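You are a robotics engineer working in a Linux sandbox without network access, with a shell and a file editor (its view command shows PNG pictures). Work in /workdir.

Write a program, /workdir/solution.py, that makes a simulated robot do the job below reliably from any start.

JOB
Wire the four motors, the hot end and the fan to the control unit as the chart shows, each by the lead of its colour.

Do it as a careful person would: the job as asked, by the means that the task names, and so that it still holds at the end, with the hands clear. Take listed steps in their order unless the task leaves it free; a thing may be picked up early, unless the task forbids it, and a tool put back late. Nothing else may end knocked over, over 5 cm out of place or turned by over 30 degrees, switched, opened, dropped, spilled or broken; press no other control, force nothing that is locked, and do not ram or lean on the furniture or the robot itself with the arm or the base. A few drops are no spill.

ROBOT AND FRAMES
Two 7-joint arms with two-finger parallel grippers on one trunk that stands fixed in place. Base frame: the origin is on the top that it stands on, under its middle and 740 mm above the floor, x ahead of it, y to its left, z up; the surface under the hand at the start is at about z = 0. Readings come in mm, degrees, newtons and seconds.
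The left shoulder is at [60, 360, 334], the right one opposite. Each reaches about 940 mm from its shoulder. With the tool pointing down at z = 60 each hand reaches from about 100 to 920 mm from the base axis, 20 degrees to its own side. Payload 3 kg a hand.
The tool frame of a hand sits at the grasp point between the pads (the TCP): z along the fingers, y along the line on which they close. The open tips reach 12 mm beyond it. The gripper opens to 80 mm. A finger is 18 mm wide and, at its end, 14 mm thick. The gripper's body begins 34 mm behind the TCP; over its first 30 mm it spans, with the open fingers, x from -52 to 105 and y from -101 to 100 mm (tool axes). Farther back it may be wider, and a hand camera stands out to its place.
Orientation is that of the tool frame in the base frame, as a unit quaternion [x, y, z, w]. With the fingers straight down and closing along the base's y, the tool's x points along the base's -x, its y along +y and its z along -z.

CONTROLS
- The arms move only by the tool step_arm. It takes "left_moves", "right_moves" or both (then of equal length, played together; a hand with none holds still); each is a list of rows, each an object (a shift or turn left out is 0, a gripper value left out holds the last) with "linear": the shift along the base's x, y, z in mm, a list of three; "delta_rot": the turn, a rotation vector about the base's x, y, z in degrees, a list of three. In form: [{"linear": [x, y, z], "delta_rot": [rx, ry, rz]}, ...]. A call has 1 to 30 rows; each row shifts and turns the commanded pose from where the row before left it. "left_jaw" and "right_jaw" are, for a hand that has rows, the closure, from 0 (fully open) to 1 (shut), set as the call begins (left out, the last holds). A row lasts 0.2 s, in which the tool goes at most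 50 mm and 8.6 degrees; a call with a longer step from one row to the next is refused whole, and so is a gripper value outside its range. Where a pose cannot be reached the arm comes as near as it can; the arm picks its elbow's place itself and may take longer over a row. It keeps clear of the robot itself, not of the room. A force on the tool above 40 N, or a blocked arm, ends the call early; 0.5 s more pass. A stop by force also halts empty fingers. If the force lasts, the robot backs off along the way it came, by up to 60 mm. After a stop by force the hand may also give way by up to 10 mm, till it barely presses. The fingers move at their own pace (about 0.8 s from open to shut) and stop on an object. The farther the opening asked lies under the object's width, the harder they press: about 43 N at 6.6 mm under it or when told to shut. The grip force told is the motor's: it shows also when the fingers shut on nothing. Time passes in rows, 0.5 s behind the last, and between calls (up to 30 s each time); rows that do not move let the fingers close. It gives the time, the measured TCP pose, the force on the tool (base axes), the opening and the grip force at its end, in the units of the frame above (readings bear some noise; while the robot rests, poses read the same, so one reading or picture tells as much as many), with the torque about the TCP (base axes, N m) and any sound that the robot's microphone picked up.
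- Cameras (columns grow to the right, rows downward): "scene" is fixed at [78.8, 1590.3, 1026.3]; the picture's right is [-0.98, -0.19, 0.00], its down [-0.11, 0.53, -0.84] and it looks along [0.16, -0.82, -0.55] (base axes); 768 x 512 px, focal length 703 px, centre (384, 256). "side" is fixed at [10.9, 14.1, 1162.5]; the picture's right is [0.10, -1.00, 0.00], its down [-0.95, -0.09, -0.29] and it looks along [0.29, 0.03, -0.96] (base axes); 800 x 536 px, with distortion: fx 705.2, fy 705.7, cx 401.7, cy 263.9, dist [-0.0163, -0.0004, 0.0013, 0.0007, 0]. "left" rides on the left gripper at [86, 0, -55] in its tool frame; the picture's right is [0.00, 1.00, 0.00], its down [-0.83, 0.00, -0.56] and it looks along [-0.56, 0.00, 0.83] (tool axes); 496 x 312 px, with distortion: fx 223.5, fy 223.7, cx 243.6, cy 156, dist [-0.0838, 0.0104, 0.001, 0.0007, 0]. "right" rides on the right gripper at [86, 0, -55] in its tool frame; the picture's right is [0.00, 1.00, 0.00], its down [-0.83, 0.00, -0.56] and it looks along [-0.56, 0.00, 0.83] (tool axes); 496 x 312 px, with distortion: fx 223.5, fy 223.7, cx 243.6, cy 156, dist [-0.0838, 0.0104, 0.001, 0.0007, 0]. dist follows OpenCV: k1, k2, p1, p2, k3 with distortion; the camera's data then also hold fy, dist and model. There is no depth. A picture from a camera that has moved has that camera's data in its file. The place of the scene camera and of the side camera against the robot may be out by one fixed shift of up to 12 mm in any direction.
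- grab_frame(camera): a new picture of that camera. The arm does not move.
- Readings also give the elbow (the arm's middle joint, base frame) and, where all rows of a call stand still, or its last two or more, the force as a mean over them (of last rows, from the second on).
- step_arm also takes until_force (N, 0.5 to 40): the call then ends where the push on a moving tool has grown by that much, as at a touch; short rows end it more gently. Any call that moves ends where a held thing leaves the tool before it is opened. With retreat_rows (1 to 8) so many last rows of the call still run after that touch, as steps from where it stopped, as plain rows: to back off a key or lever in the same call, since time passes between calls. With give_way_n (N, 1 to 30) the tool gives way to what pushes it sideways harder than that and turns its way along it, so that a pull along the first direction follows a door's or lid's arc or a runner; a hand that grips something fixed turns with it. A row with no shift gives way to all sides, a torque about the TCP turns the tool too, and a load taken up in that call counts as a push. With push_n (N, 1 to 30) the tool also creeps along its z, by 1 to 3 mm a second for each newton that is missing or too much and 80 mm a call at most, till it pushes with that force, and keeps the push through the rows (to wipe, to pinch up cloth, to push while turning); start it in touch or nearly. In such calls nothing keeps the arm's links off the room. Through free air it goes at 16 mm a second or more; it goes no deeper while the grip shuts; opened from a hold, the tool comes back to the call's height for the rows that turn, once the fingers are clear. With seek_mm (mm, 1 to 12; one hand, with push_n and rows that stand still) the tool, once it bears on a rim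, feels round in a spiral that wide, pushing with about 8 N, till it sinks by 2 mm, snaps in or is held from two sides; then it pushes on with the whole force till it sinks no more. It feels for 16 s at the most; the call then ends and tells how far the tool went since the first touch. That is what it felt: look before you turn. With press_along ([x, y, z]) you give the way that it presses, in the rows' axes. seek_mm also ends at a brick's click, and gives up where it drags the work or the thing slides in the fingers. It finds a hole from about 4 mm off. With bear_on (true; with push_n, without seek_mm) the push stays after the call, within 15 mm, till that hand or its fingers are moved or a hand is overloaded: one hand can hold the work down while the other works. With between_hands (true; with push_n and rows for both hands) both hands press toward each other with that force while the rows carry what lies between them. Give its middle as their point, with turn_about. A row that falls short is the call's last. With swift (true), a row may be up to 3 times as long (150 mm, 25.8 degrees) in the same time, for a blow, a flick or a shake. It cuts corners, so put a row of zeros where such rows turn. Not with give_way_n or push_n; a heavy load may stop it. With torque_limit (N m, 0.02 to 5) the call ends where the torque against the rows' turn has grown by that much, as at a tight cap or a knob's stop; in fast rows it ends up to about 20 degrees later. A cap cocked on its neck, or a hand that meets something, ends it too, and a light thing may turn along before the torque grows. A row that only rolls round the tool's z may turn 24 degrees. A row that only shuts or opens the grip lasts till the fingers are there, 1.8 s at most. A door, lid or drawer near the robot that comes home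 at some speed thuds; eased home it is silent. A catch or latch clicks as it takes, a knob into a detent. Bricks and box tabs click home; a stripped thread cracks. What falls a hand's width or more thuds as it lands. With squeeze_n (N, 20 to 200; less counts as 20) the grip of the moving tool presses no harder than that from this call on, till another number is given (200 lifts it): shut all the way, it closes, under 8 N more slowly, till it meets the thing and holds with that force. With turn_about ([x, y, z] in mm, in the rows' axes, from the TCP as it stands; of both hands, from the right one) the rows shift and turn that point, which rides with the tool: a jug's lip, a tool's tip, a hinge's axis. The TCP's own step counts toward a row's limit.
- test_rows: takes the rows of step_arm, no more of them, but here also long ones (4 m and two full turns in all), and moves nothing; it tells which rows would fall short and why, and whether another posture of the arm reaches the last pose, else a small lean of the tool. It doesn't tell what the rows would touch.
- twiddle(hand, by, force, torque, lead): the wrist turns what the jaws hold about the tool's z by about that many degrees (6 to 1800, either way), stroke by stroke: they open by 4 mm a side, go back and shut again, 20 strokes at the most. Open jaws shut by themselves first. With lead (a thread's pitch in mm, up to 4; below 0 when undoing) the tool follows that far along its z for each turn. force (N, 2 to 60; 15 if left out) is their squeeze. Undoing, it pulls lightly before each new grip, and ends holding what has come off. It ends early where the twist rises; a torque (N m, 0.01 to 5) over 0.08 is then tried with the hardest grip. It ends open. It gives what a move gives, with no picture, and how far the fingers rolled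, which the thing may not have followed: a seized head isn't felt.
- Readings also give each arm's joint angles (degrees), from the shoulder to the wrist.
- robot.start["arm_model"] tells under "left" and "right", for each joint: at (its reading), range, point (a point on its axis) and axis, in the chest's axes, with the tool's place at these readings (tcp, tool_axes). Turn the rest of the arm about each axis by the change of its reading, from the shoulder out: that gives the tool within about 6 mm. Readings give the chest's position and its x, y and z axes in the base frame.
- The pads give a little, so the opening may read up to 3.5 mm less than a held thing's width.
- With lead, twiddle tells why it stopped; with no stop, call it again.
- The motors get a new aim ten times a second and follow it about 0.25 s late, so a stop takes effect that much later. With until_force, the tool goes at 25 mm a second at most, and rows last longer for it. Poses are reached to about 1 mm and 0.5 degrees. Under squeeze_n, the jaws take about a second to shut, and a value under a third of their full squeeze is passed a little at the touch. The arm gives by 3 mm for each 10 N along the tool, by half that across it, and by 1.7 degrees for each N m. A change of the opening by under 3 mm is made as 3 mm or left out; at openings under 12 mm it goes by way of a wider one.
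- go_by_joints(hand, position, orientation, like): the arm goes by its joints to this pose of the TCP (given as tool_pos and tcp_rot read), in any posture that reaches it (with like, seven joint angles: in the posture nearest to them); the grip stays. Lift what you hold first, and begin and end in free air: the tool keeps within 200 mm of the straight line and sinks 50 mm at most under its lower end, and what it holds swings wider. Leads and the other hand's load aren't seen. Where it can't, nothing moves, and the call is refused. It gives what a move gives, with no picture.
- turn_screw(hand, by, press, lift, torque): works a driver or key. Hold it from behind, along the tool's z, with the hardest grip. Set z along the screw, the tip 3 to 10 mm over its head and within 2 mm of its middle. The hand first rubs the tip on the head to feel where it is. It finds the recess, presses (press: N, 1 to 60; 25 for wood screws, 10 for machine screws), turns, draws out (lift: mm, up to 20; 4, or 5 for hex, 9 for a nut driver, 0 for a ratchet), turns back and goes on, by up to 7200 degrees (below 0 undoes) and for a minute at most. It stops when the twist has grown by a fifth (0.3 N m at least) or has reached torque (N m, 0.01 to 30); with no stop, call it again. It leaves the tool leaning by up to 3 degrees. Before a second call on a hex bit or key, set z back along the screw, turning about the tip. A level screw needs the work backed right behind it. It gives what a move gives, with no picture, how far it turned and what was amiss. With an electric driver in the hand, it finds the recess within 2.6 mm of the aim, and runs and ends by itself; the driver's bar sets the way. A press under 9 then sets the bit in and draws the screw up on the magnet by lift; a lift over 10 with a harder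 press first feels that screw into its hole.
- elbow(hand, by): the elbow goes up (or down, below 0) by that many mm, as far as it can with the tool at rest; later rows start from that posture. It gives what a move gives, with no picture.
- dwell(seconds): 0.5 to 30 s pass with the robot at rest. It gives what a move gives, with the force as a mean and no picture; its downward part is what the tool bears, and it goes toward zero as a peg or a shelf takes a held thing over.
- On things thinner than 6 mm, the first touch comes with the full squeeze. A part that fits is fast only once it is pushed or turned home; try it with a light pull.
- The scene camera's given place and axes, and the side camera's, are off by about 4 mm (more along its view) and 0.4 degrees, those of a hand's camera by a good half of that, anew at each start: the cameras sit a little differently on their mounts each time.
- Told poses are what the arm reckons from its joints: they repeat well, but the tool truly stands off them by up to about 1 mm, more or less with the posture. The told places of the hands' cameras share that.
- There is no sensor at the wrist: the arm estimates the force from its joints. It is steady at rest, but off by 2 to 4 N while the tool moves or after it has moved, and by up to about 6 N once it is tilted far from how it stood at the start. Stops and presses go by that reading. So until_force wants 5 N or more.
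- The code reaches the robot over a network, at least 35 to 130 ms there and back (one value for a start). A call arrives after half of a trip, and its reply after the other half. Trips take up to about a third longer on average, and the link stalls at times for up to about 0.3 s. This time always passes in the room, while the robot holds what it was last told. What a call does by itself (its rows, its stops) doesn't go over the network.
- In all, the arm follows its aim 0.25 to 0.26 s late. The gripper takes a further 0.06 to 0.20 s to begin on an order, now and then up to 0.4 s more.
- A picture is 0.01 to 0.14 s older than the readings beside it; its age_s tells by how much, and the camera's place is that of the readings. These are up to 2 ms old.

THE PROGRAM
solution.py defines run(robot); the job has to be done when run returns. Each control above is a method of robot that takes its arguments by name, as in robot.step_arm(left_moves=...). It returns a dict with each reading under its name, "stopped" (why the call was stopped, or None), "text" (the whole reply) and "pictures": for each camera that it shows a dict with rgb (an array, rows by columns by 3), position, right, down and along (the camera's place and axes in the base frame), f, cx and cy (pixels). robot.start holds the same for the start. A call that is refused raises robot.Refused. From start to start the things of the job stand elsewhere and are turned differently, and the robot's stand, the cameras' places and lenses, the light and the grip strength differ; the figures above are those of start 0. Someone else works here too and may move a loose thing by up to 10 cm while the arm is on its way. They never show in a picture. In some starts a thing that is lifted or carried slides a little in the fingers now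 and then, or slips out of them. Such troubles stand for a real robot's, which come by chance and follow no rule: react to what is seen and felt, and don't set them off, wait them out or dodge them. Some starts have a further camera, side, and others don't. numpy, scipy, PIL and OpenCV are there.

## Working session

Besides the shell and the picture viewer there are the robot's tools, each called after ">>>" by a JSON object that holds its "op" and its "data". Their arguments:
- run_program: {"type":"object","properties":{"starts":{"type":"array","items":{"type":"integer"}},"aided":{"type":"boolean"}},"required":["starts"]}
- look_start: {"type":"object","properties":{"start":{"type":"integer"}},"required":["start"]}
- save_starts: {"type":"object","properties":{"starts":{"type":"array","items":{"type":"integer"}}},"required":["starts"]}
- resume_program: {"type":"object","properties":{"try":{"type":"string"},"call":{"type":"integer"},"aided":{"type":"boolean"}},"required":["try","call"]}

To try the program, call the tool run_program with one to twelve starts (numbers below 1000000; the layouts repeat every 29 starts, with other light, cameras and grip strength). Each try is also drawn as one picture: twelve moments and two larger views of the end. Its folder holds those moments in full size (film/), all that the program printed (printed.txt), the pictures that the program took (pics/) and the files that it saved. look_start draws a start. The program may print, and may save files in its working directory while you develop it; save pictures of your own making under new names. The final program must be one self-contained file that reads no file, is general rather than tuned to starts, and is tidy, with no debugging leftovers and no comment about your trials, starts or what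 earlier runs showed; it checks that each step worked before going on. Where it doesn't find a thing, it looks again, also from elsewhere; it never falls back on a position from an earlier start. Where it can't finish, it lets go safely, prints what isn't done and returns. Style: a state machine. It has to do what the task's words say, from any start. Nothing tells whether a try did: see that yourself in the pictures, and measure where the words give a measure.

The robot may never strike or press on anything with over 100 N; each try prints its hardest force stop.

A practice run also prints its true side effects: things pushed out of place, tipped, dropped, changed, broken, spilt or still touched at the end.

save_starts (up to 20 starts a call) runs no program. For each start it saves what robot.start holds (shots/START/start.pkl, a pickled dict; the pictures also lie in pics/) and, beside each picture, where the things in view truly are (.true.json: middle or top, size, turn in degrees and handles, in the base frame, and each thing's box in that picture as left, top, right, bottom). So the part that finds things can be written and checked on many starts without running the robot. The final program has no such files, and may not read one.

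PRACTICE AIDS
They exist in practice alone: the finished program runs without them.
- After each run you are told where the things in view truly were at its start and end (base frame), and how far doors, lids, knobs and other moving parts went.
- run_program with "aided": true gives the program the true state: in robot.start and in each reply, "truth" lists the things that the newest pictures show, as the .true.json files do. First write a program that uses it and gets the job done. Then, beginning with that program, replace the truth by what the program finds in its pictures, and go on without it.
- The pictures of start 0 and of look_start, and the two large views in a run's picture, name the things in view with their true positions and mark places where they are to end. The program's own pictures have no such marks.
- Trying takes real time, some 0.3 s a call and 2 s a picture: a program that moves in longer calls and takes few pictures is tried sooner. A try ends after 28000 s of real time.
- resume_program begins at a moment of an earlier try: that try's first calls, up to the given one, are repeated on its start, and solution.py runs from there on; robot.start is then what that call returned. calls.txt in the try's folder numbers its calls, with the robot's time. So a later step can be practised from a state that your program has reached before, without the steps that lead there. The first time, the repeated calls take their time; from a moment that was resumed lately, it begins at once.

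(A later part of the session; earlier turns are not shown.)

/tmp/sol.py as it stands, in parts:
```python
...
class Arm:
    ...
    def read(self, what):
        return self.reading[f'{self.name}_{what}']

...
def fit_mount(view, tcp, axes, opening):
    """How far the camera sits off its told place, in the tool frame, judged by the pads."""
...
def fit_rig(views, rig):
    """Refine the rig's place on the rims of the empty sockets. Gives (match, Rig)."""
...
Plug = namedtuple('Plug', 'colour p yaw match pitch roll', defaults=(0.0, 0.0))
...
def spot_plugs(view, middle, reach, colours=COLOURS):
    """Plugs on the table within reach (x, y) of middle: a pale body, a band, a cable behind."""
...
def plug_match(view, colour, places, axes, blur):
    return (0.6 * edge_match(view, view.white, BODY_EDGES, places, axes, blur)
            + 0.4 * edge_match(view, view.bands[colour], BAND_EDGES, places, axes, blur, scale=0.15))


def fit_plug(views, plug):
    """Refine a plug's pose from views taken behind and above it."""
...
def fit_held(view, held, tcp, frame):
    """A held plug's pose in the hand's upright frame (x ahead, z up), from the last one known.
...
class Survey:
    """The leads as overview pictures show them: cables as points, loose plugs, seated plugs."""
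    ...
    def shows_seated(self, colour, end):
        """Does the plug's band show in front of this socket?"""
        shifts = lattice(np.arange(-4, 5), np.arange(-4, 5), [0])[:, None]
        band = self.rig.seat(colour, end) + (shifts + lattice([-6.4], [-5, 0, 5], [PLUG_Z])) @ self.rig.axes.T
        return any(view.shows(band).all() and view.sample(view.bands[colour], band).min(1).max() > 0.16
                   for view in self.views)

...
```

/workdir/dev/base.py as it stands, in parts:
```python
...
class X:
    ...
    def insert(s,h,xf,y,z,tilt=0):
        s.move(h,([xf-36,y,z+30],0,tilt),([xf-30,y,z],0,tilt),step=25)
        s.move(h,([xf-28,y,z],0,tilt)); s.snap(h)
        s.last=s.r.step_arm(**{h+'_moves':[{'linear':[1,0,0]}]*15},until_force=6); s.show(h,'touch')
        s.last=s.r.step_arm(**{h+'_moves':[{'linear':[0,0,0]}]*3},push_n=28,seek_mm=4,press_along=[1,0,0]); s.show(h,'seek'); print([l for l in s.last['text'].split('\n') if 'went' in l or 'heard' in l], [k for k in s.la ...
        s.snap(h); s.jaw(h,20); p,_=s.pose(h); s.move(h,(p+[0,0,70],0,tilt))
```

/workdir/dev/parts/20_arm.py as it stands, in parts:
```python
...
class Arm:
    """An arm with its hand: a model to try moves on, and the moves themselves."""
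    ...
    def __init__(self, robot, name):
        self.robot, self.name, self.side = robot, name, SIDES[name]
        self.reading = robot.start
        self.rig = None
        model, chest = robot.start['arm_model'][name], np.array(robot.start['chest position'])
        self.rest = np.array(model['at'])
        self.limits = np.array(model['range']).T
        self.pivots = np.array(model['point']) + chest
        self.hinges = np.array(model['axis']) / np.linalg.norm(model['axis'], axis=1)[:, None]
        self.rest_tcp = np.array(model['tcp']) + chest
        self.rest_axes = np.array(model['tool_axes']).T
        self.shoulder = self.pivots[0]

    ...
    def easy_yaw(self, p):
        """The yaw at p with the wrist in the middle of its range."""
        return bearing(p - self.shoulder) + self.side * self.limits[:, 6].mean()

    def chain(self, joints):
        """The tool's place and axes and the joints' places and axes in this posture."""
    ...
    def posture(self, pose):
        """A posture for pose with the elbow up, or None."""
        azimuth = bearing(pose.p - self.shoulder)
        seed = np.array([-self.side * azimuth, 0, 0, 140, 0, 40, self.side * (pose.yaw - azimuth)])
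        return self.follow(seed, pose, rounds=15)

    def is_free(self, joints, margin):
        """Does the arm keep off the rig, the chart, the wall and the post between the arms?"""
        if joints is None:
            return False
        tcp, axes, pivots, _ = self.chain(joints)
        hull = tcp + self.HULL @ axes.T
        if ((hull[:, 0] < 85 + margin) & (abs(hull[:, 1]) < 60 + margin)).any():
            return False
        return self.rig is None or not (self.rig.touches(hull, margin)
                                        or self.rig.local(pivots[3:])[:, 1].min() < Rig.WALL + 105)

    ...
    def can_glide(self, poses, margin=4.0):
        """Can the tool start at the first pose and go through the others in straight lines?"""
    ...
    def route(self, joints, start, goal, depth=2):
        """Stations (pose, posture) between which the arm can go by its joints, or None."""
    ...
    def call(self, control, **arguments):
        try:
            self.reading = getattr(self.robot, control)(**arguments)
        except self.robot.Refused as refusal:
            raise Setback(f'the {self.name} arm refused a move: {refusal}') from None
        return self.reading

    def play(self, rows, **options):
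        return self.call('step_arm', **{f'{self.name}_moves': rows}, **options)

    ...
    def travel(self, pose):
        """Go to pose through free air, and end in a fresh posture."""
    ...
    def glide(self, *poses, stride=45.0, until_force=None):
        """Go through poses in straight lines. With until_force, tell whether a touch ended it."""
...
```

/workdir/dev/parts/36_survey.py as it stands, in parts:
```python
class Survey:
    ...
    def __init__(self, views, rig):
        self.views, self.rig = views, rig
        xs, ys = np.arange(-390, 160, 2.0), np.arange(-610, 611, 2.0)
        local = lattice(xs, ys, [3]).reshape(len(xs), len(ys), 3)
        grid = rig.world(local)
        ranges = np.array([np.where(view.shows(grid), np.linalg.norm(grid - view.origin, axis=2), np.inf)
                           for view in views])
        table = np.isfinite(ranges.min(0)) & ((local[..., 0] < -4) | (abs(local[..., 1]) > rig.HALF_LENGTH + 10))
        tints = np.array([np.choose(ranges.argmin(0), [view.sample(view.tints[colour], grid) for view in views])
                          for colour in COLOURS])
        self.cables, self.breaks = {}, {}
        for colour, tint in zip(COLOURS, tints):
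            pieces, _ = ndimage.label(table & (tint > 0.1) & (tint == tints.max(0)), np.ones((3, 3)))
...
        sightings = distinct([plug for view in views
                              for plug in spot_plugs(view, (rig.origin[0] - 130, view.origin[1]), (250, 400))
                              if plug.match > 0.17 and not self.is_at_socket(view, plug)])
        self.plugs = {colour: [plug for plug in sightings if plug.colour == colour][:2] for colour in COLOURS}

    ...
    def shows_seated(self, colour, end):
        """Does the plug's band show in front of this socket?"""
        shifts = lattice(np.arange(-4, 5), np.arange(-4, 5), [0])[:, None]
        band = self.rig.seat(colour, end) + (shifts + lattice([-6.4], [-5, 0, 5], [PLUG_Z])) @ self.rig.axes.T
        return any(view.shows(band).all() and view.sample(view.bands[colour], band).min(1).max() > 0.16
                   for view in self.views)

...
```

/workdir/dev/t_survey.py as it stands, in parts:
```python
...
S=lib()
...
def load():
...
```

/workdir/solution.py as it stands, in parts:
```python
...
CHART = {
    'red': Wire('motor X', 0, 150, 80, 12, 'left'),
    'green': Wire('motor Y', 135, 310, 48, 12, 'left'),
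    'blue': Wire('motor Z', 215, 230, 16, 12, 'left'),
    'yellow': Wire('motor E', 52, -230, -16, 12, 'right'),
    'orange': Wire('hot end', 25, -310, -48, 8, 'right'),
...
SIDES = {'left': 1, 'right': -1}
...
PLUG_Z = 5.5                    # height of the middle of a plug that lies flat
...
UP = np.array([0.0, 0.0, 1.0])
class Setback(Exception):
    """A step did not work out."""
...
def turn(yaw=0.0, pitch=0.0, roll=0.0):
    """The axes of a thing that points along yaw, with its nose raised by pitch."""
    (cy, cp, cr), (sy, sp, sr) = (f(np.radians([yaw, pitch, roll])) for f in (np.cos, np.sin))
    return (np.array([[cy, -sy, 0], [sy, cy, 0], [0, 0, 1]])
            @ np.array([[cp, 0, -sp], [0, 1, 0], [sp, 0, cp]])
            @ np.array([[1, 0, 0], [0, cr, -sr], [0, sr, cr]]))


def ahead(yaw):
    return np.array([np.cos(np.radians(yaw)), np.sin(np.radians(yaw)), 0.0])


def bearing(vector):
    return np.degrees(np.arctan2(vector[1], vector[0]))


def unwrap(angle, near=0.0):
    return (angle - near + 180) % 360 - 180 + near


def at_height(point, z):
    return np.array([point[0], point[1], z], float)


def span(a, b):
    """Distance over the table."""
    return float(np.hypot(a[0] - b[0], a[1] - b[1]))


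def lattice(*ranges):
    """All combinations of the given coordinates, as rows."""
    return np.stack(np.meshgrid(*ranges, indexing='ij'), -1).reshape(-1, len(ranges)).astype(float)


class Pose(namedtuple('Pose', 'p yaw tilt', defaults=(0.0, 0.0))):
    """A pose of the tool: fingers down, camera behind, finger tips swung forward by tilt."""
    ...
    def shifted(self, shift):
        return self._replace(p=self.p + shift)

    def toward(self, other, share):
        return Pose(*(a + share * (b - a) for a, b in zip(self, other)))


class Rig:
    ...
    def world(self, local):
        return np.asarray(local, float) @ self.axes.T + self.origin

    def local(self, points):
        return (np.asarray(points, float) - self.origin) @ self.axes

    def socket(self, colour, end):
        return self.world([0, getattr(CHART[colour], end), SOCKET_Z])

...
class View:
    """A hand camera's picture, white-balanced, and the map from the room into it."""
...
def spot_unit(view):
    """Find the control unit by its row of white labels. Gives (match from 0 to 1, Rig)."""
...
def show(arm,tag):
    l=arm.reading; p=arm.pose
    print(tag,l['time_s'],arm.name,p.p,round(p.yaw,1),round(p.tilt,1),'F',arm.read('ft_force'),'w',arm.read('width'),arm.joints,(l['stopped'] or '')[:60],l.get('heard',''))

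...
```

View /workdir/view/a.png

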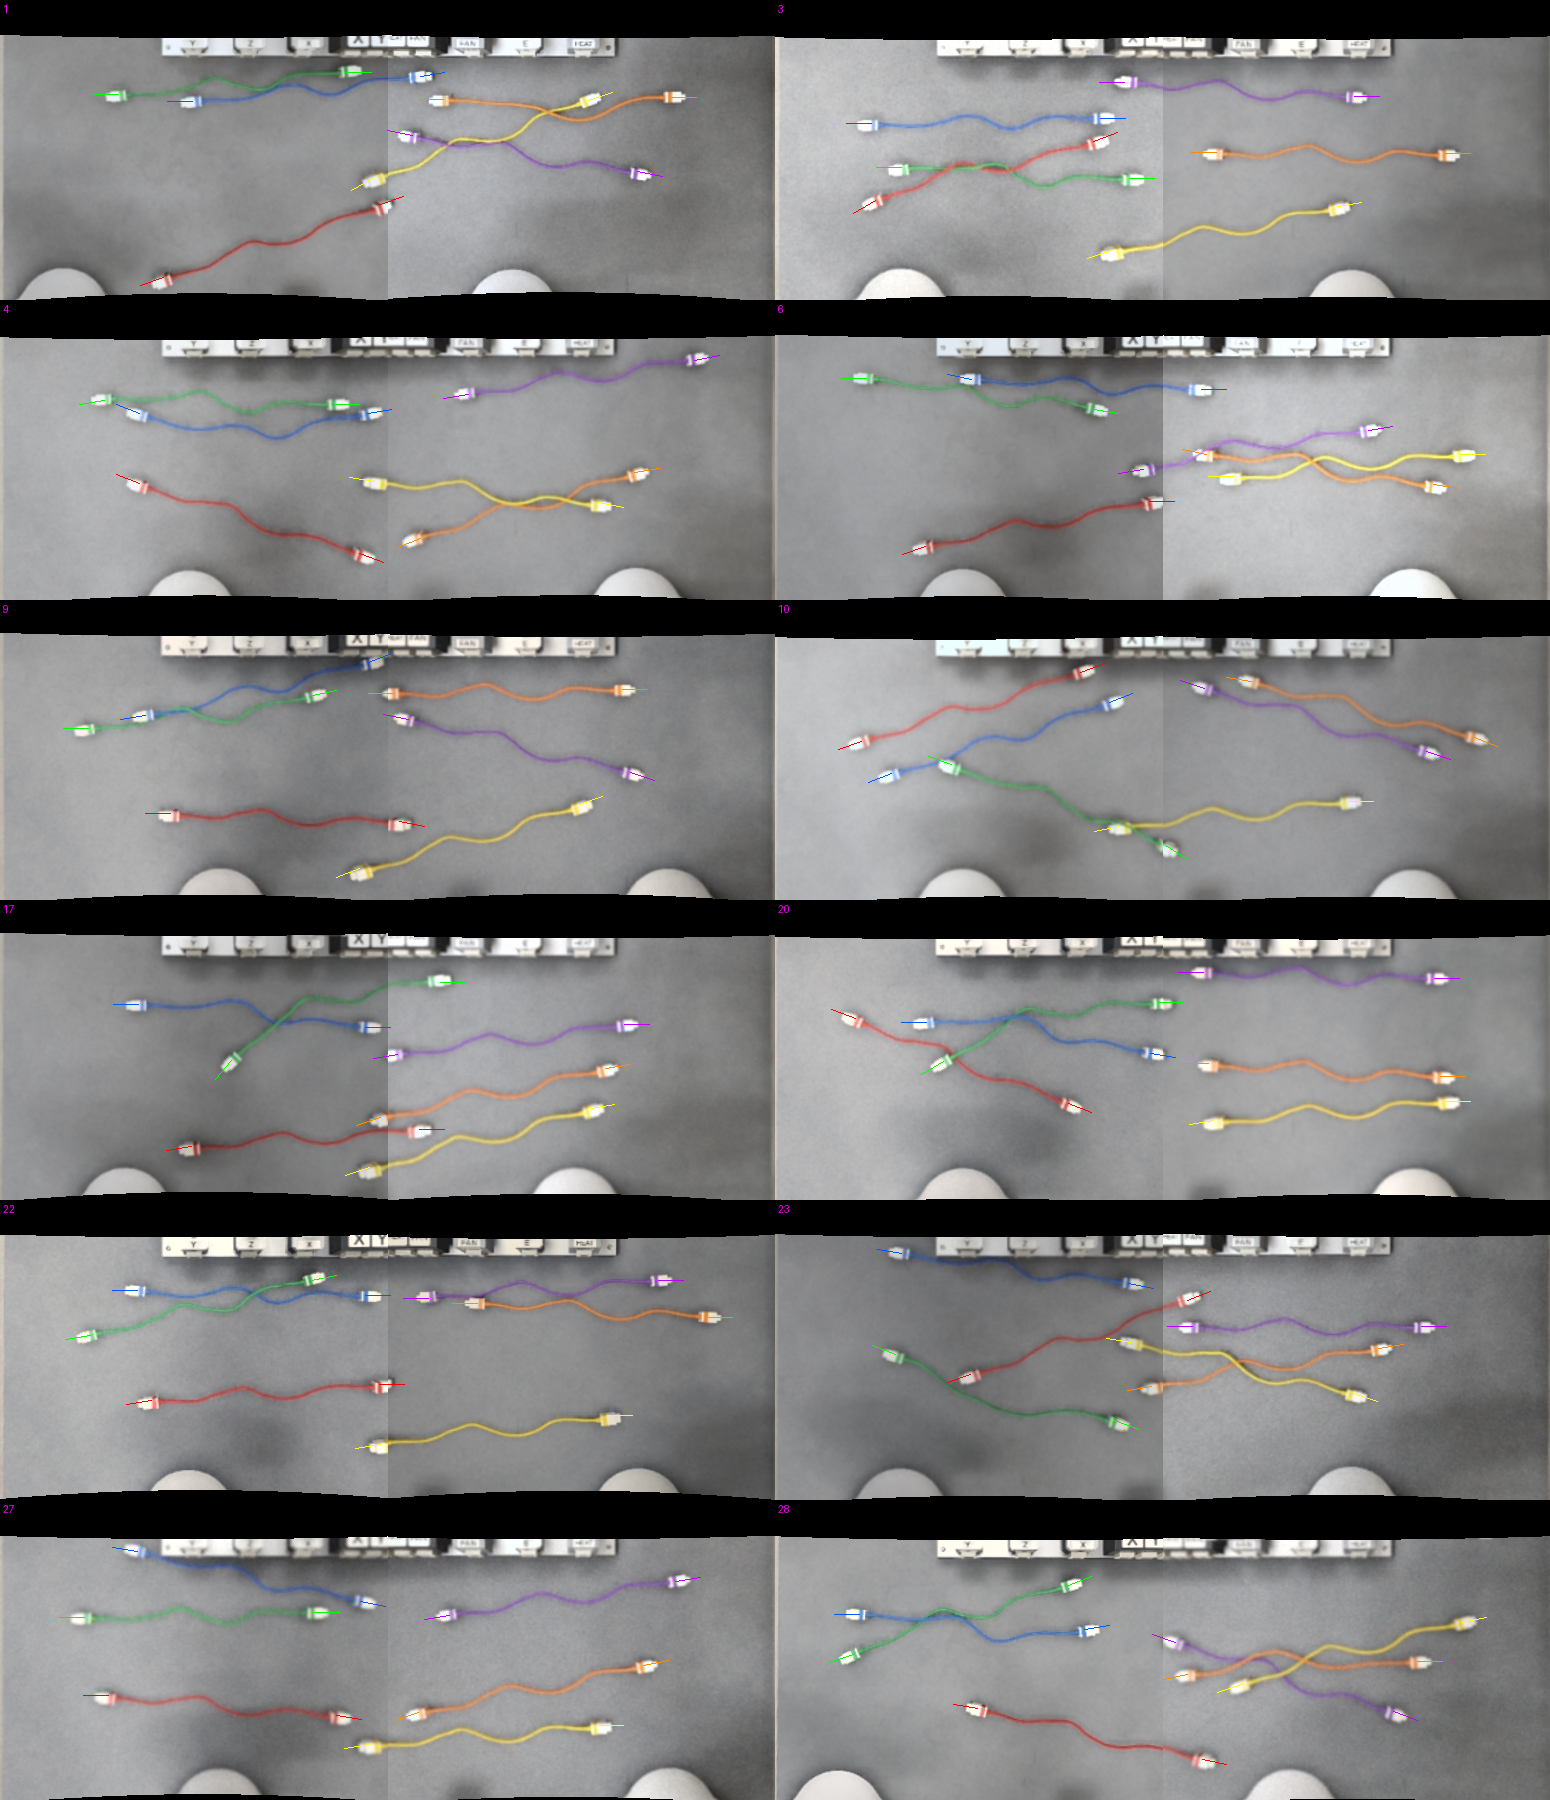

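```bash
cd /workdir; python - <<'E'
p='dev/parts/36_survey.py'; s=open(p).read()
s=s.replace('''            long = np.flatnonzero(np.bincount(pieces.ravel())[1:] >= 16) + 1
            self.cables[colour] = grid[np.isin(pieces, long)]
            self.breaks[colour] = max(len(long) - 1, 0)
''','''            lengths = np.array([0] + [2 * np.hypot(*pieces[box].shape) for box in ndimage.find_objects(pieces)])
            self.cables[colour] = grid[lengths[pieces] > 14]
            self.breaks[colour] = max((lengths > 32).sum() - 1, 0)      # where other leads lie over it
''')
s=s.replace("min(1).max() > 0.08","min(1).max() > 0.16")
open(p,'w').write(s)
E
python dev/t_survey.py | sed 's/np.int64//g'
```

```text
1 [ 464.4  -160.18    0.  ] 1.3 {'red': (0), 'green': (0), 'blue': (0), 'yellow': (2), 'orange': (1), 'purple': (2)} [2, 2, 2, 2, 2, 2] 0
3 [464.1  -60.22   0.  ] 1.2 {'red': (1), 'green': (2), 'blue': (0), 'yellow': (0), 'orange': (0), 'purple': (0)} [2, 2, 2, 2, 2, 2] 0
4 [462.63  37.67   0.  ] 1.2 {'red': (0), 'green': (0), 'blue': (0), 'yellow': (0), 'orange': (2), 'purple': (0)} [2, 2, 2, 2, 2, 2] 0
6 [464.15  39.9    0.  ] 1.4 {'red': (0), 'green': (0), 'blue': (0), 'yellow': (0), 'orange': (1), 'purple': (1)} [2, 2, 2, 2, 2, 2] 0
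9 [464.41  89.76   0.  ] 1.5 {'red': (0), 'green': (1), 'blue': (1), 'yellow': (0), 'orange': (0), 'purple': (0)} [2, 2, 2, 2, 2, 2] 1
10 [464.03  39.53   0.  ] 1.3 {'red': (0), 'green': (1), 'blue': (1), 'yellow': (0), 'orange': (0), 'purple': (0)} [2, 2, 2, 2, 2, 2] 0
17 [464.58 -60.22   0.  ] 1.2 {'red': (0), 'green': (0), 'blue': (1), 'yellow': (0), 'orange': (0), 'purple': (0)} [2, 2, 2, 2, 2, 2] 0
20 [464.17  40.27   0.  ] 1.1 {'red': (1), 'green': (1), 'blue': (0), 'yellow': (0), 'orange': (0), 'purple': (0)} [2, 2, 2, 2, 2, 2] 1
22 [464.52  39.99   0.  ] 1.2 {'red': (0), 'green': (1), 'blue': (1), 'yellow': (0), 'orange': (0), 'purple': (0)} [2, 2, 2, 2, 2, 2] 0
23 [465.11 -59.81   0.  ] 1.4 {'red': (0), 'green': (0), 'blue': (2), 'yellow': (0), 'orange': (1), 'purple': (0)} [2, 2, 2, 2, 2, 2] 0
27 [464.43  89.66   0.  ] 1.3 {'red': (0), 'green': (0), 'blue': (0), 'yellow': (0), 'orange': (0), 'purple': (0)} [2, 2, 2, 2, 2, 2] 0
28 [ 463.4  -160.03    0.  ] 1.3 {'red': (0), 'green': (1), 'blue': (0), 'yellow': (1), 'orange': (0), 'purple': (2)} [2, 2, 2, 2, 2, 2] 0
```

```bash
cd /workdir; df -h . | tail -1; python - <<'E'
p='dev/parts/20_arm.py'; s=open(p).read()
s=s.replace('''        self.rig = None
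        model''','''        self.rig = None
        self.neighbour = np.zeros((0, 4))
        self.mount = np.zeros(3)
        model''')
s=s.replace('''    def is_free(self, joints, margin):
        """Does the arm keep off the rig, the chart, the wall and the post between the arms?"""''','''    def within_reach(self, pose):
        """The pose, moved away from the shoulder as far as the folded arm needs."""
        lack = np.interp(pose.p[2], [50, 130, 200, 400], [315, 335, 325, 230]) - span(pose.p, self.shoulder)
        return pose.shifted(max(lack, 0) * ahead(bearing(pose.p - self.shoulder)))

    def balls(self, joints):
        """The whole arm as balls (x, y, z, radius), for the other arm to keep off."""
        tcp, axes, pivots, _ = self.chain(joints)
        spine = [at_height(self.shoulder, 0), self.shoulder, pivots[3], pivots[5], tcp - 60 * axes[:, 2]]
        centres = np.vstack([np.linspace(a, b, 8) for a, b in zip(spine, spine[1:])])
        return np.column_stack([centres, np.repeat([80, 90, 80, 115], 8)])

    def is_free(self, joints, margin):
        """Does the arm keep off the rig, the chart, the wall, the other arm and the post?"""''')
s=s.replace('''            return False
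        return self.rig is None''','''            return False
        gaps = np.linalg.norm(hull[:, None] - self.neighbour[:, :3], axis=2) - self.neighbour[:, 3]
        if (gaps < margin).any():
            return False
        return self.rig is None''')
s+='''
    def look(self, tag=''):
        picture = self.robot.grab_frame(camera=self.name)
        dump(self, picture, tag)  #DBG
        return View(picture['pictures'][self.name], self.axes @ self.mount)
'''
open(p,'w').write(s)
E
cat > dev/parts/40_plan.py <<'E'


# --------------------------------------------------------------------------- planning

# A grip: how far behind and above the plug's middle the tool is, and how far it is tilted.
Grip = namedtuple('Grip', 'back above tilt')
# A task. With an end, the plug is carried along path and plugged in there. Without one, it
# is put down at the end of path. Without a plug, shut fingers sweep the cable along path.
Task = namedtuple('Task', 'arm colour plug grip path end')

FINGER_PRINTS = lattice([-9, 0, 9], [-27, -21, -15, -9, 9, 15, 21, 27], [0])
LEAD_SPAN = 335                 # the plugs of a lead can lie this far apart with some slack
HANG_Z = 450                    # with one plug this high, the other hangs clear of everything
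STAND_OFF = 22                  # how far before its seat a plug is lined up


def least_tilt(colour, end):
    """The hot end and the fan stand so high that the hand has to lean back from them."""
    return 9.0 if end == 'device' and CHART[colour].tongue < 12 else 0.0


def approach(arm, plug, grip):
    """The poses on the way down to a plug: two to look from, one just above it, the grasp."""
    yaw = unwrap(plug.yaw, arm.easy_yaw(plug.p))
    grasp = Pose(plug.p - grip.back * ahead(yaw) + grip.above * UP, yaw, grip.tilt + np.clip(plug.pitch, -6, 6))
    return [arm.within_reach(grasp.shifted(110 * UP)), arm.within_reach(grasp.shifted(38 * UP)),
            grasp.shifted(12 * UP), grasp]


def in_hand(plug, grip):
    """The plug's pose in the hand's upright frame when it is held with this grip."""
    return Plug(plug.colour, turn(0, -grip.tilt) @ [grip.back, 0, -grip.above], 0.0, 1.0, -grip.tilt)


def docking(arm, held, end):
    """The poses that bring a held plug over its socket, before it and home."""
    rig = arm.rig
    tilt = np.clip(-held.pitch, least_tilt(held.colour, end), 15)
    home = Pose(rig.seat(held.colour, end) - turn(rig.yaw, tilt) @ held.p, rig.yaw, tilt)
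    before = home.shifted(-STAND_OFF * ahead(rig.yaw))
    return [before.shifted(55 * UP), before, home]


class Planner:
    """Chooses the next task from a survey. Every move is tried on the arm's model first."""

    def __init__(self, survey, arms, seated, tried):
        self.survey, self.rig, self.arms, self.seated, self.tried = survey, survey.rig, arms, seated, tried

    def next_task(self):
        options = [option for colour in COLOURS for option in self.options(colour)]
        for cost, plan, *arguments in sorted(options, key=lambda option: option[0]):
            task = plan(*arguments)
            if task:
                print('  plan', plan.__name__, task.arm.name, task.colour, task.end, round(cost), task.plug and (task.plug.p[:2].round(), task.plug.yaw), task.grip)  #DBG
                return task
        return None

    def options(self, colour):
        """What could be done for a lead, as (cost, method that plans it, its arguments).
        A lead that is begun comes first. Then come those that have to be swept off the rig,
        before any wiring lies over them, and then the others, the nearest to the rig first."""
        ends = [end for end in ENDS if (colour, end) not in self.seated]
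        plugs, cable = self.survey.plugs[colour][:len(ends)], self.survey.cables[colour]
        if not ends or not len(cable):
            return
        depth = -self.rig.local(cable)[:, 0].mean()
        base = -1000 if len(ends) == 1 else 0.2 * depth + 25 * min(self.survey.breaks[colour], 2)
        takers = [(arm, plug) for arm in self.arms.values() for plug in plugs
                  if arm.can_glide(approach(arm, plug, self.grip(plug, None)))]
        for arm, plug in takers:
            cost = base + self.crowding(plug) + self.setbacks(colour, plug.p) + 70 * (arm.name != CHART[colour].hand)
            yield cost, self.wire_first if len(ends) == 2 else self.wire_second, arm, plug, ends[0]
            yield cost + 150, self.shift, arm, plug
        yield base + (-500 if depth < 130 and not takers else 330), self.sweep, colour, plugs

    # ---- what is in the way

    def setbacks(self, colour, place):
        """A cost for trying again what has been tried at this place."""
        return 110 * sum(other == colour and span(place, p) < 25 for other, p in self.tried)

    def finger_room(self, plug, cables=True):
        return self.survey.room(plug.p + (FINGER_PRINTS - [4, 0, 0]) @ turn(plug.yaw).T, plug.colour, cables)

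    def crowding(self, plug):
        """A cost for other plugs or cables under the fingers, and for a cable across the plug."""
        across = self.survey.room(plug.p + lattice([-8, -4, 0, 4, 8], [-3, 3], [0]) @ turn(plug.yaw).T, plug.colour)
        return 250 * (self.finger_room(plug, cables=False) < 4) + 120 * (across < 3) + 25 * (self.finger_room(plug) < 5)

    def grip(self, plug, end):
        """Take a plug by its rear for a tilted hand, and higher up where a cable lies beside it."""
        tilt = least_tilt(plug.colour, end)
        return Grip(9 if tilt else 2, 12 if self.finger_room(plug) < 5 else 10.3, tilt)

    def landing_room(self, plug):
        return self.survey.room(plug.p + lattice([-50, -25, 0, 20], [-10, 10], [0]) @ turn(plug.yaw).T, plug.colour)

    # ---- tasks

    def feasible(self, arm, poses):
        return arm.can_glide(poses) and arm.route(arm.joints, arm.pose, poses[0])

    def landings(self, colour):
        """Places for a lead's free plug while the other is at its device, the best first."""
        own = self.arms[CHART[colour].hand]
        found = []
        for angle in range(110, 181, 5):
            yaw = self.rig.yaw - own.side * angle
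            plug = Plug(colour, at_height(self.rig.seat(colour, 'device') + (LEAD_SPAN - 12) * ahead(yaw), PLUG_Z), yaw, 1)
            slack = min(span(plug.p, own.shoulder) - 305, -112 - self.rig.local(plug.p)[0], plug.p[0] - 170, 30)
            found.append((-3 * slack - min(self.landing_room(plug), 45) + 0.1 * angle, plug))
        return [plug for _, plug in sorted(found, key=lambda entry: entry[0])]

    def wire_first(self, arm, plug, end):
        """Peel the lead off the table until it hangs, then lay it out towards its device."""
        grip = self.grip(plug, end)
        down, dock = approach(arm, plug, grip), docking(arm, in_hand(plug, grip), end)
        middle = self.survey.cables[plug.colour].mean(0)
        for landing in self.landings(plug.colour)[:3]:
            yaw = unwrap(landing.yaw + 180)
            lay = [Pose(at_height(landing.p + forward * ahead(yaw), z), yaw, grip.tilt)
                   for forward, z in [(70, HANG_Z), (90, 340), (180, 270), (290, 150)]]
            top = arm.within_reach(down[0]._replace(p=at_height([max(middle[0], 240), middle[1]], HANG_Z)))
            path = [down[2], down[0], top] + [arm.within_reach(pose) for pose in lay]
            if self.feasible(arm, down + path + dock):
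                return Task(arm, plug.colour, plug, grip, path[2:], end)
        return None

    def winding(self, plug):
        """The plug's yaw, counted so that turning it to 0 leaves no twist in a begun lead."""
        side = SIDES[CHART[plug.colour].hand] * (1 if (plug.colour, 'device') in self.seated else -1)
        return unwrap(plug.yaw, -90 * side)

    def wire_second(self, arm, plug, end):
        """Bring the free plug of a begun lead round to its socket."""
        grip = self.grip(plug, end)
        down, dock = approach(arm, plug, grip), docking(arm, in_hand(plug, grip), end)
        if abs(down[0].yaw - self.winding(plug)) > 1:
            return None
        path = [arm.within_reach(down[0].toward(dock[0].shifted(-50 * ahead(self.rig.yaw)), 0.6))]
        if self.feasible(arm, down + down[2::-2] + path + dock):
            return Task(arm, plug.colour, plug, grip, path, end)
        return None

    def resting_path(self, arm, held, start, winding):
        """A way from start to a free place on the table where the lead's own hand can take
        the held plug again. Turning the hand by -winding points the plug at the rig."""
        colour, own = held.colour, self.arms[CHART[held.colour].hand]
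        anchors = [self.rig.seat(colour, end) for end in ENDS if (colour, end) in self.seated]
        found = []
        for x, y, share in lattice([-70, -100, -135, -170, -205], np.arange(-320, 321, 40), [0, 0.5, 1]):
            plug = Plug(colour, self.rig.world([x, y, PLUG_Z]), (1 - share) * winding, 1)
            slack = min(span(plug.p, own.shoulder) - 320, 25)
            if slack > 0 and all(span(plug.p, anchor) < LEAD_SPAN - 20 for anchor in anchors):
                cost = 0.15 * span(plug.p, start.p) + 0.1 * share * abs(winding) + 30 * (x > -130) - slack
                found.append((cost - min(self.landing_room(plug), 35) + self.setbacks(colour, plug.p), plug))
        for _, plug in sorted(found, key=lambda entry: entry[0])[:40]:
            yaw = start.yaw + plug.yaw - winding
            rest = Pose(plug.p - turn(yaw, start.tilt) @ held.p, yaw, start.tilt)
            path = [arm.within_reach(rest.shifted(110 * UP)), rest.shifted(30 * UP), rest]
            if arm.can_glide([start] + path) and own.can_glide(approach(own, plug, Grip(2, 10, 0))):
                return path
        return None

    def shift(self, arm, plug):
        """Move a plug to where it can be wired."""
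        grip = self.grip(plug, None)
        down = approach(arm, plug, grip)
        begun = any((plug.colour, end) in self.seated for end in ENDS)
        path = self.resting_path(arm, in_hand(plug, grip), down[0], self.winding(plug) if begun else unwrap(plug.yaw))
        if path and self.feasible(arm, down + down[2::-2] + path):
            return Task(arm, plug.colour, plug, grip, path, None)
        return None

    def sweep(self, colour, plugs):
        """Push the cable, and with it a plug that no hand can take, to the open table."""
        cable = self.survey.cables[colour]
        everything = cKDTree(np.vstack(list(self.survey.cables.values()))[:, :2])
        found = []
        for point in cable[::5]:
            x = self.rig.local(point)[0]
            way = ahead(self.rig.yaw) * (-1 if x > -180 else 1)
            behind = min((span(point, plug.p) for plug in plugs), default=SWEEP_AT)
            for gap in (15, 20, 28, 40):
                start = at_height(point - gap * way, SWEEP_Z)
                prints = start + lattice([-9, 0, 9], [-14, -7, 0, 7, 14], [0]) @ self.rig.axes.T
                room = min(everything.query(prints[:, :2])[0].min(), self.survey.room(prints, None, cables=False))
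                if room > 2 and behind > 35:
                    cost = 0.5 * abs(behind - SWEEP_AT) - 6 * min(room, 6) + 0.2 * gap + self.setbacks(colour, start)
                    found += [(cost + 0.8 * short, start, start + (max(abs(x + 180), 70) - short + gap - 9) * way)
                              for short in (0, 25, 50)]
        for _, start, end in sorted(found, key=lambda entry: entry[0])[:300]:
            for arm in sorted(self.arms.values(), key=lambda arm: arm.name != CHART[colour].hand):
                for yaw, tilt in [(0, 0), (0, 9), (-90 * arm.side, 0)] * (295 < span(end, arm.shoulder) < 780):
                    low, stop = (Pose(p + 0.16 * tilt * UP, self.rig.yaw + yaw, tilt) for p in (start, end))
                    path = [arm.within_reach(low.shifted(110 * UP)), low.shifted(22 * UP), low, stop,
                            stop.shifted(30 * UP + 4 * (start - end) / span(start, end))]
                    if arm.is_free(arm.posture(low), 4) and self.feasible(arm, path):
                        return Task(arm, colour, None, None, path, None)
        return None


SWEEP_AT = 80                   # how far from a plug its cable is best swept
SWEEP_Z = 14.0                  # the tool's height with the finger tips just off the table
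E
cat > dev/parts/50_job.py <<'E'


# --------------------------------------------------------------------------- the state machine

class Wiring:
    """Each state is a method that does one step, checks it and returns the next state."""

    OPEN = 26                   # the jaws' opening on the way down to a plug
    MOST_TASKS = 60
    MOST_SETBACKS = 30

    def __init__(self, robot):
        self.arms = {name: Arm(robot, name) for name in SIDES}
        self.rig = self.planner = self.task = self.held = None
        self.seated = set()     # (colour, end) of the plugs that are home
        self.tried = []         # (colour, place) of what did not get a plug home
        self.tasks = self.setbacks = self.blank_looks = 0

    def run(self):
        state = self.find_rig
        while state:
            try:
                log(self, state.__name__)  #DBG
                state = state()
            except Setback as setback:
                print(f'Setback: {setback}')
                self.setbacks += 1
                state = self.recover if state != self.recover and self.setbacks < self.MOST_SETBACKS else self.finish

    # ---- poses

    def lookout(self, arm, x=-36, y=290):
        """Where a hand sees its half of the table from straight above."""
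        return Pose(self.rig.world([x, arm.side * y, 330]), self.rig.yaw, -34)

    def aside(self, arm):
        """Where a hand waits while the other one works."""
        return Pose(self.rig.world([0, arm.side * 460, 380]), self.rig.yaw, 0)

    def other(self, arm):
        return next(other for other in self.arms.values() if other is not arm)

    def withdraw(self, arm):
        """Lift the hand straight up into free air."""
        pose = arm.pose
        if pose.p[2] < 140:
            arm.glide(pose.shifted(25 * UP), arm.within_reach(pose._replace(p=at_height(pose.p, 160))))

    def view_sockets(self, arm, ys):
        """Close views of the sockets from these places along the rig."""
        poses = [Pose(arm.rig.world([-20, y, 100]), arm.rig.yaw) for y in ys]
        arm.travel(poses[0].shifted(50 * UP))
        views = []
        for pose in poses:
            arm.glide(pose)
            views.append(arm.look('rig'))
        arm.glide(poses[-1].shifted(50 * UP))
        return views

    # ---- states: getting to know the place

    def find_rig(self):
        """Look for the control unit until two pictures agree on it."""
        sightings, mounts = [], {name: [] for name in SIDES}
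        for arm in self.arms.values():
            arm.grip(80)
            arm.glide(arm.pose._replace(p=at_height(arm.pose.p, max(arm.pose.p[2], 370))))
        for x, y in [(500, 250), (500, 140), (440, 200), (560, 200), (500, 340)]:
            for arm in self.arms.values():
                arm.travel(Pose(np.array([x, arm.side * y, 340.0]), 0, -34))
                view = arm.look('first')
                mounts[arm.name].append(fit_mount(view, arm.pose.p, arm.axes, arm.read('width'))[0])
                sightings.append(spot_unit(view))
            match, rig = max(sightings, key=lambda sighting: sighting[0])
            print('  unit', [(round(m, 2), r.origin.round()) for m, r in sightings])  #DBG
            if len(sightings) > 2 and sum(m > 0.6 and span(r.origin, rig.origin) < 15 for m, r in sightings) > 1:
                self.rig = rig
                for arm in self.arms.values():
                    arm.rig, arm.mount = rig, arm.mount + np.mean(mounts[arm.name], axis=0)
                return self.measure_rig
        print('The control unit was not found.')
        return self.finish

    def measure_rig(self):
        """Each hand finds the sockets with its own camera, so that its small errors cancel."""
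        for arm in self.arms.values():
            arm.travel(self.lookout(arm))
        for arm in self.arms.values():
            match, rig = fit_rig(self.view_sockets(arm, [arm.side * 40, arm.side * 230]), arm.rig)
            print('  rig', arm.name, round(match, 2), rig.origin.round(1), round(rig.yaw, 2), arm.mount.round(1))  #DBG
            if match < 0.3:
                self.rig = None
                raise Setback('the sockets are not where the control unit seemed to be')
            arm.rig = self.rig = rig
            arm.travel(self.lookout(arm))
        for arm in self.arms.values():
            other = self.other(arm)
            arm.neighbour = other.balls(other.posture(self.aside(other)))
        return self.survey

    def survey(self):
        """Look at the whole table and choose what to do next; if nothing, look from elsewhere."""
        self.task = None
        x, y = [(-36, 290), (60, 380), (-36, 190), (-90, 340)][self.blank_looks]
        for arm in self.arms.values():
            if span(arm.pose.p, self.lookout(arm, x, y).p) > 5 or abs(arm.pose.p[2] - 330) > 5:
                arm.travel(self.lookout(arm, x, y))
        survey = Survey([arm.look('survey') for arm in self.arms.values()], self.rig)
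        for colour, end in sorted(self.seated):
            free_ends = sum((colour, other) not in self.seated for other in ENDS)
            if len(survey.plugs[colour]) > free_ends and not survey.shows_seated(colour, end):
                print(f'The {colour} lead has come off the {end}.')
                self.seated.remove((colour, end))
        if len(self.seated) == len(COLOURS) * len(ENDS):
            return self.inspect
        self.planner = Planner(survey, self.arms, self.seated, self.tried)
        self.task = self.planner.next_task()
        if self.task is None:
            self.blank_looks += 1
            return self.survey if self.blank_looks < 4 else self.finish
        self.blank_looks, self.tasks = 0, self.tasks + 1
        return self.make_room if self.tasks <= self.MOST_TASKS else self.finish

    # ---- states: handling a lead

    def make_room(self):
        other = self.other(self.task.arm)
        other.travel(self.aside(other))
        return self.pick if self.task.plug else self.sweep

    def sweep(self):
        """Set the shut fingers down beside the cable and draw them over the table."""
        arm, (high, above, low, stop, clear) = self.task.arm, self.task.path
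        self.tried.append((self.task.colour, low.p))
        print('  sweep', low, stop)  #DBG
        arm.grip(0)
        arm.travel(high)
        arm.glide(above)
        if arm.glide(low, stride=3, until_force=8):
            raise Setback('the fingers came down on something')
        arm.glide(stop, stride=10, until_force=14)
        show(arm, 'swept')  #DBG
        arm.glide(clear)
        self.withdraw(arm)
        return self.survey

    def pick(self):
        """Find the plug again from close by, twice on the way down, and grip it."""
        arm, colour, plug, grip = self.task[:4]
        arm.grip(self.OPEN)
        arm.travel(approach(arm, plug, grip)[0])
        views = [arm.look('high')]
        sightings = [seen for seen in spot_plugs(views[0], plug.p[:2], (25, 25), [colour])
                     if abs(unwrap(seen.yaw - plug.yaw)) < 40]
        self.tried.append((colour, plug.p))
        if not sightings:
            raise Setback(f'the {colour} plug is no longer where it lay')
        plug = fit_plug(views, sightings[0])
        down = approach(arm, plug, grip)
        if not arm.can_glide(down, margin=2):
            raise Setback(f'the hand does not fit at the {colour} plug')
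        arm.glide(*down[:2])
        views.append(arm.look('low'))
        plug = fit_plug(views, plug)
        clarity = plug_match(views[1], colour, plug.p[None], turn(plug.yaw, plug.pitch, plug.roll)[None], 1.2)[0]
        print('  plug', plug.p.round(1), np.round([plug.yaw, plug.pitch, plug.roll, plug.match, clarity], 2))  #DBG
        if clarity < 0.25:
            raise Setback(f'the {colour} plug does not show clearly')
        above, grasp = approach(arm, plug, grip)[2:]
        arm.glide(above)
        if arm.glide(grasp, stride=3, until_force=9) and arm.pose.p[2] > grasp.p[2] + 2.5:
            raise Setback(f'the fingers came down on something at the {colour} plug')
        width = arm.grip(0)
        show(arm, 'grasp')  #DBG
        if not 13.5 < width < 17:
            raise Setback(f'the jaws stopped at {width} mm, not at the width of the {colour} plug')
        frame = arm.axes * [-1, 1, -1]
        self.held = Plug(colour, (plug.p - arm.pose.p) @ frame * [1, 0, 1], 0, 1, plug.pitch - arm.pose.tilt)
        arm.glide(above, down[0])
        self.check_held()
        return self.carry

    def check_held(self):
        """See and feel that the plug is still between the pads, and how it sits there."""
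        arm = self.task.arm
        held = fit_held(arm.look('held'), self.held, arm.pose.p, arm.axes * [-1, 1, -1])
        print('  held', held.p.round(1), (held.p - self.held.p).round(1), np.round([held.yaw, held.pitch, held.match], 2), arm.read('width'), arm.read('ft_force'))  #DBG
        if arm.read('width') < 13.5 or held.match < 0.25:
            raise Setback(f'the {held.colour} plug has slipped in the fingers')
        self.held = held

    def carry(self):
        arm, path = self.task.arm, self.task.path
        if self.task.end is None:
            self.put_down(path)
            return self.survey
        if path[0].p[2] == HANG_Z:
            arm.glide(*path[:2])
            arm.call('dwell', seconds=1.5)
            path = path[2:]
        arm.glide(*path, *docking(arm, self.held, self.task.end)[:2], stride=30)
        return self.plug_in

    def plug_in(self):
        """Line the plug up with its socket, feel for the hole and push until it snaps home."""
        arm, colour, end = self.task.arm, self.task.colour, self.task.end
        way = ahead(arm.rig.yaw)
        for rise in (0, 2.5, -2.5):
            self.check_held()
            _, before, home = (pose.shifted(rise * UP) for pose in docking(arm, self.held, end))
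            if abs(self.held.pitch + home.tilt) > 14 or not arm.can_glide([before, home], margin=1):
                raise Setback(f'the {colour} plug sits askew in the fingers')
            arm.glide(before, home.shifted(-13 * way))
            arm.glide(home, stride=1.0, until_force=6)
            sounds = str(arm.reading.get('heard'))
            show(arm, f'touch {(arm.pose.p - home.p).round(1)}')  #DBG
            arm.play(arm.STILL * 3, push_n=28, seek_mm=4, press_along=way.tolist())
            show(arm, f'seek {(arm.pose.p - home.p).round(1)} ' + str(arm.reading.get(f'the {arm.name} tool went since the first touch')))  #DBG
            if 'snap' in sounds + str(arm.reading.get('heard')):
                return self.let_go
            arm.glide(arm.pose.shifted(-STAND_OFF * way), stride=10)
        raise Setback(f'the {colour} plug did not go into the {end}')

    def let_go(self):
        """Open the jaws no wider than the neighbouring plugs allow, and leave upwards."""
        arm = self.task.arm
        self.seated.add((self.task.colour, self.task.end))
        self.tried.pop()
        self.held = None
        arm.grip(20)
        show(arm, 'open')  #DBG
        self.withdraw(arm)
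        return self.survey

    def put_down(self, path):
        arm = self.task.arm
        arm.glide(*path[:-1])
        arm.glide(path[-1], stride=4, until_force=7)
        self.held = None
        arm.grip(self.OPEN)
        self.withdraw(arm)

    # ---- states: the end, and setbacks

    def inspect(self):
        """Look closely at every plug in its socket."""
        for arm in self.arms.values():
            self.other(arm).travel(self.aside(self.other(arm)))
            views = self.view_sockets(arm, [arm.side * y for y in (48, 190, 290)])
            for colour, end in sorted(self.seated):
                if CHART[colour].hand == arm.name:
                    seat = arm.rig.seat(colour, end)
                    plug = fit_plug([min(views, key=lambda view: span(view.origin, seat))], Plug(colour, seat, arm.rig.yaw, 1))
                    print('  seated', colour, end, (plug.p - seat).round(1), round(plug.match, 2))  #DBG
            arm.travel(self.lookout(arm))
        return self.finish

    def recover(self):
        """Lay down what the hand still holds, get it into free air and start afresh."""
        if self.rig is None:
            return self.find_rig
        if self.task:
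            arm, held = self.task.arm, self.held
            self.held = None
            if held and arm.read('width') > 5:
                self.withdraw(arm)
                path = self.planner.resting_path(arm, held, arm.pose, arm.pose.yaw)
                if path:
                    self.put_down(path)
            arm.grip(self.OPEN)
        for arm in self.arms.values():
            self.withdraw(arm)
        return self.survey

    def finish(self):
        """Leave the hands open and clear, and tell what is not done."""
        for arm in self.arms.values():
            try:
                arm.grip(self.OPEN)
                self.withdraw(arm)
                if self.rig:
                    arm.travel(self.aside(arm))
            except Setback as setback:
                print(f'Setback: {setback}')
        missing = [f'{colour} lead at the {CHART[colour].name if end == "device" else "control unit"}'
                   for colour in COLOURS for end in ENDS if (colour, end) not in self.seated]
        print('Not done: ' + ', '.join(missing) if missing else 'All six leads are wired.')
        return None


def run(robot):
    Wiring(robot).run()
E
cat > dev/parts/debug.py <<'E'


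import pickle, time
_n=[0]; _t0=time.time()
np.set_printoptions(precision=1,suppress=True,linewidth=220,legacy='1.25')
def dump(arm, r, tag):
    d={'pic':r['pictures'][arm.name],'truth':r.get('truth'),'hand':arm.name,'tag':tag,'mount':arm.mount,'rig':arm.rig and (*arm.rig.origin[:2],arm.rig.yaw),
       'state':{k:v for k,v in arm.reading.items() if k not in('pictures','truth','arm_model')}}
    pickle.dump(d,open(f'd{_n[0]:03d}_{tag}.pkl','wb')); _n[0]+=1
def show(arm,tag):
    l=arm.reading; p=arm.pose
    print('   ',tag,p.p,round(p.yaw,1),round(p.tilt,1),'F',arm.read('ft_force'),'w',arm.read('width'),(l['stopped'] or '')[:50],l.get('heard',''))
def log(job,name):
    if name in('survey','recover','finish','inspect'): print(name,'t',max(a.reading['time_s'] for a in job.arms.values()),'real',round(time.time()-_t0),'d',_n[0],'seated',len(job.seated))
E
cat > dev/build.sh <<'E'
#!/bin/bash
cd /workdir
if [ "$1" = final ]; then cat dev/parts/[0-9]*.py | grep -v '#DBG$' | sed -E "s/\.look\('[a-z]+'\)/.look()/; s/def look\(self, tag=''\)/def look(self)/" > solution.py
else cat dev/parts/[0-9]*.py dev/parts/debug.py $1 > solution.py; fi
python -m py_compile solution.py && wc -l solution.py
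E
chmod +x dev/build.sh; dev/build.sh
cat > dev/t_plan.py <<'E'
import sys,time; sys.path.insert(0,'dev')
from t_survey import *
class R:
    class Refused(Exception): pass
def setup(s,rig):
    r=R(); r.start=pickle.load(open(f'shots/{s%29}/start.pkl','rb')); job=S.Wiring(r); job.rig=rig
    for a in job.arms.values():
        a.rig=rig; P=job.lookout(a); a.reading=dict(a.reading); a.reading[a.name+'_joint angles']=a.posture(P); a.reading[a.name+'_tool_pos']=P.p; a.reading[a.name+'_tcp_rot']=Rotation.from_matrix(P.axes).as_quat()
    for a in job.arms.values(): o=job.other(a); a.neighbour=o.balls(o.posture(job.aside(o)))
    return job
if __name__=='__main__':
  for s,(vs,rig) in load().items():
    job=setup(s,rig); sv=S.Survey(vs,rig); pl=S.Planner(sv,job.arms,set(),[]); print('==',s,round(rig.origin[1]))
    for c in S.COLOURS:
        t=time.time(); res=None
        for cost,plan,*a in sorted(pl.options(c),key=lambda o:o[0]):
            k=plan(*a)
            if k: res=(plan.__name__,k.arm.name==S.CHART[c].hand,round(cost)); break
        if not res or res[0]!='wire_first' or not res[1]: print('  ',c,res,round(time.time()-t,1),k and k.plug is None and (rig.local(k.path[2].p),rig.local(k.path[3].p)[0].round(),k.path[2].tilt,round(k.path[2].yaw)))
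E
python dev/t_plan.py
```

```text
/dev/vda        252G  2.2G   80G   3% /
1142 solution.py
== 1 -160
   green ('shift', True, 157) 0.3 False
   blue ('sweep', True, -491) 1.0 (array([-49.  , 274.  ,  15.44]), np.float64(-171.0), 9, 0)
   purple ('shift', True, 231) 0.3 False
== 3 -60
   yellow ('sweep', False, 385) 0.9 (array([-306.,  -32.,   14.]), np.float64(-189.0), 0, 0)
   orange ('shift', True, 180) 0.5 False
   purple ('sweep', False, -490) 0.4 (array([ -35.  , -230.  ,   15.44]), np.float64(-171.0), 9, 0)
== 4 38
   red ('sweep', False, 381) 0.2 (array([-302.,  126.,   14.]), np.float64(-189.0), 0, 0)
   yellow ('wire_first', False, 138) 0.1 False
   orange ('sweep', False, 427) 0.2 (array([-288., -132.,   14.]), np.float64(-189.0), 0, 0)
== 6 40
   blue None 1.6 None
   yellow ('shift', True, 209) 0.2 False
   orange ('shift', True, 355) 0.3 False
   purple ('shift', True, 203) 0.3 False
== 9 90
   red ('wire_first', False, 121) 0.1 False
   yellow ('wire_first', False, 127) 0.1 False
   orange ('shift', True, 160) 0.3 False
   purple ('sweep', True, 358) 0.5 (array([ -96., -112.,   14.]), np.float64(-177.0), 0, 0)
== 10 40
   green ('sweep', False, 400) 0.2 (array([-218.,  260.,   14.]), np.float64(-137.0), 0, 0)
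   blue ('sweep', False, -450) 0.2 (array([-66., 162.,  14.]), np.float64(-171.0), 0, 0)
   yellow ('wire_first', False, 119) 0.1 False
   orange ('sweep', False, 346) 0.5 (array([ -38.  , -222.  ,   15.44]), np.float64(-171.0), 9, 0)
   purple ('sweep', False, -480) 0.2 (array([-104.  , -302.  ,   15.44]), np.float64(-185.0), 9, 0)
== 17 -60
   red ('shift', True, 232) 0.3 False
   yellow ('sweep', False, 387) 0.6 (array([-336.,  -68.,   14.]), np.float64(-189.0), 0, 0)
   orange ('shift', True, 218) 0.4 False
== 20 40
   green ('sweep', True, 374) 0.4 (array([-48.  ,  88.  ,  15.44]), np.float64(-171.0), 9, 0)
   yellow ('shift', True, 198) 0.3 False
   orange ('shift', True, 185) 0.3 False
   purple ('shift', True, 155) 0.3 False
== 22 40
   yellow ('sweep', False, 385) 0.3 (array([-286., -266.,   14.]), np.float64(-189.0), 0, 0)
   orange ('sweep', False, 346) 0.6 (array([ -58., -220.,   14.]), np.float64(-171.0), 0, 0)
   purple ('shift', True, 159) 0.3 False
== 23 -60
   red ('wire_first', False, 95) 0.1 False
   blue None 1.9 None
== 27 90
   red ('shift', False, 267) 0.3 False
   blue None 1.3 None
   yellow ('wire_first', False, 126) 0.1 False
   orange ('shift', True, 191) 0.4 False
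   purple ('shift', True, 162) 0.3 False
== 28 -160
   red ('wire_first', False, 125) 0.1 False
   green ('sweep', True, -457) 0.2 (array([-36.  , 232.  ,  15.44]), np.float64(-171.0), 9, 0)
   orange ('shift', True, 183) 0.3 False
   purple ('shift', True, 239) 0.2 False
```

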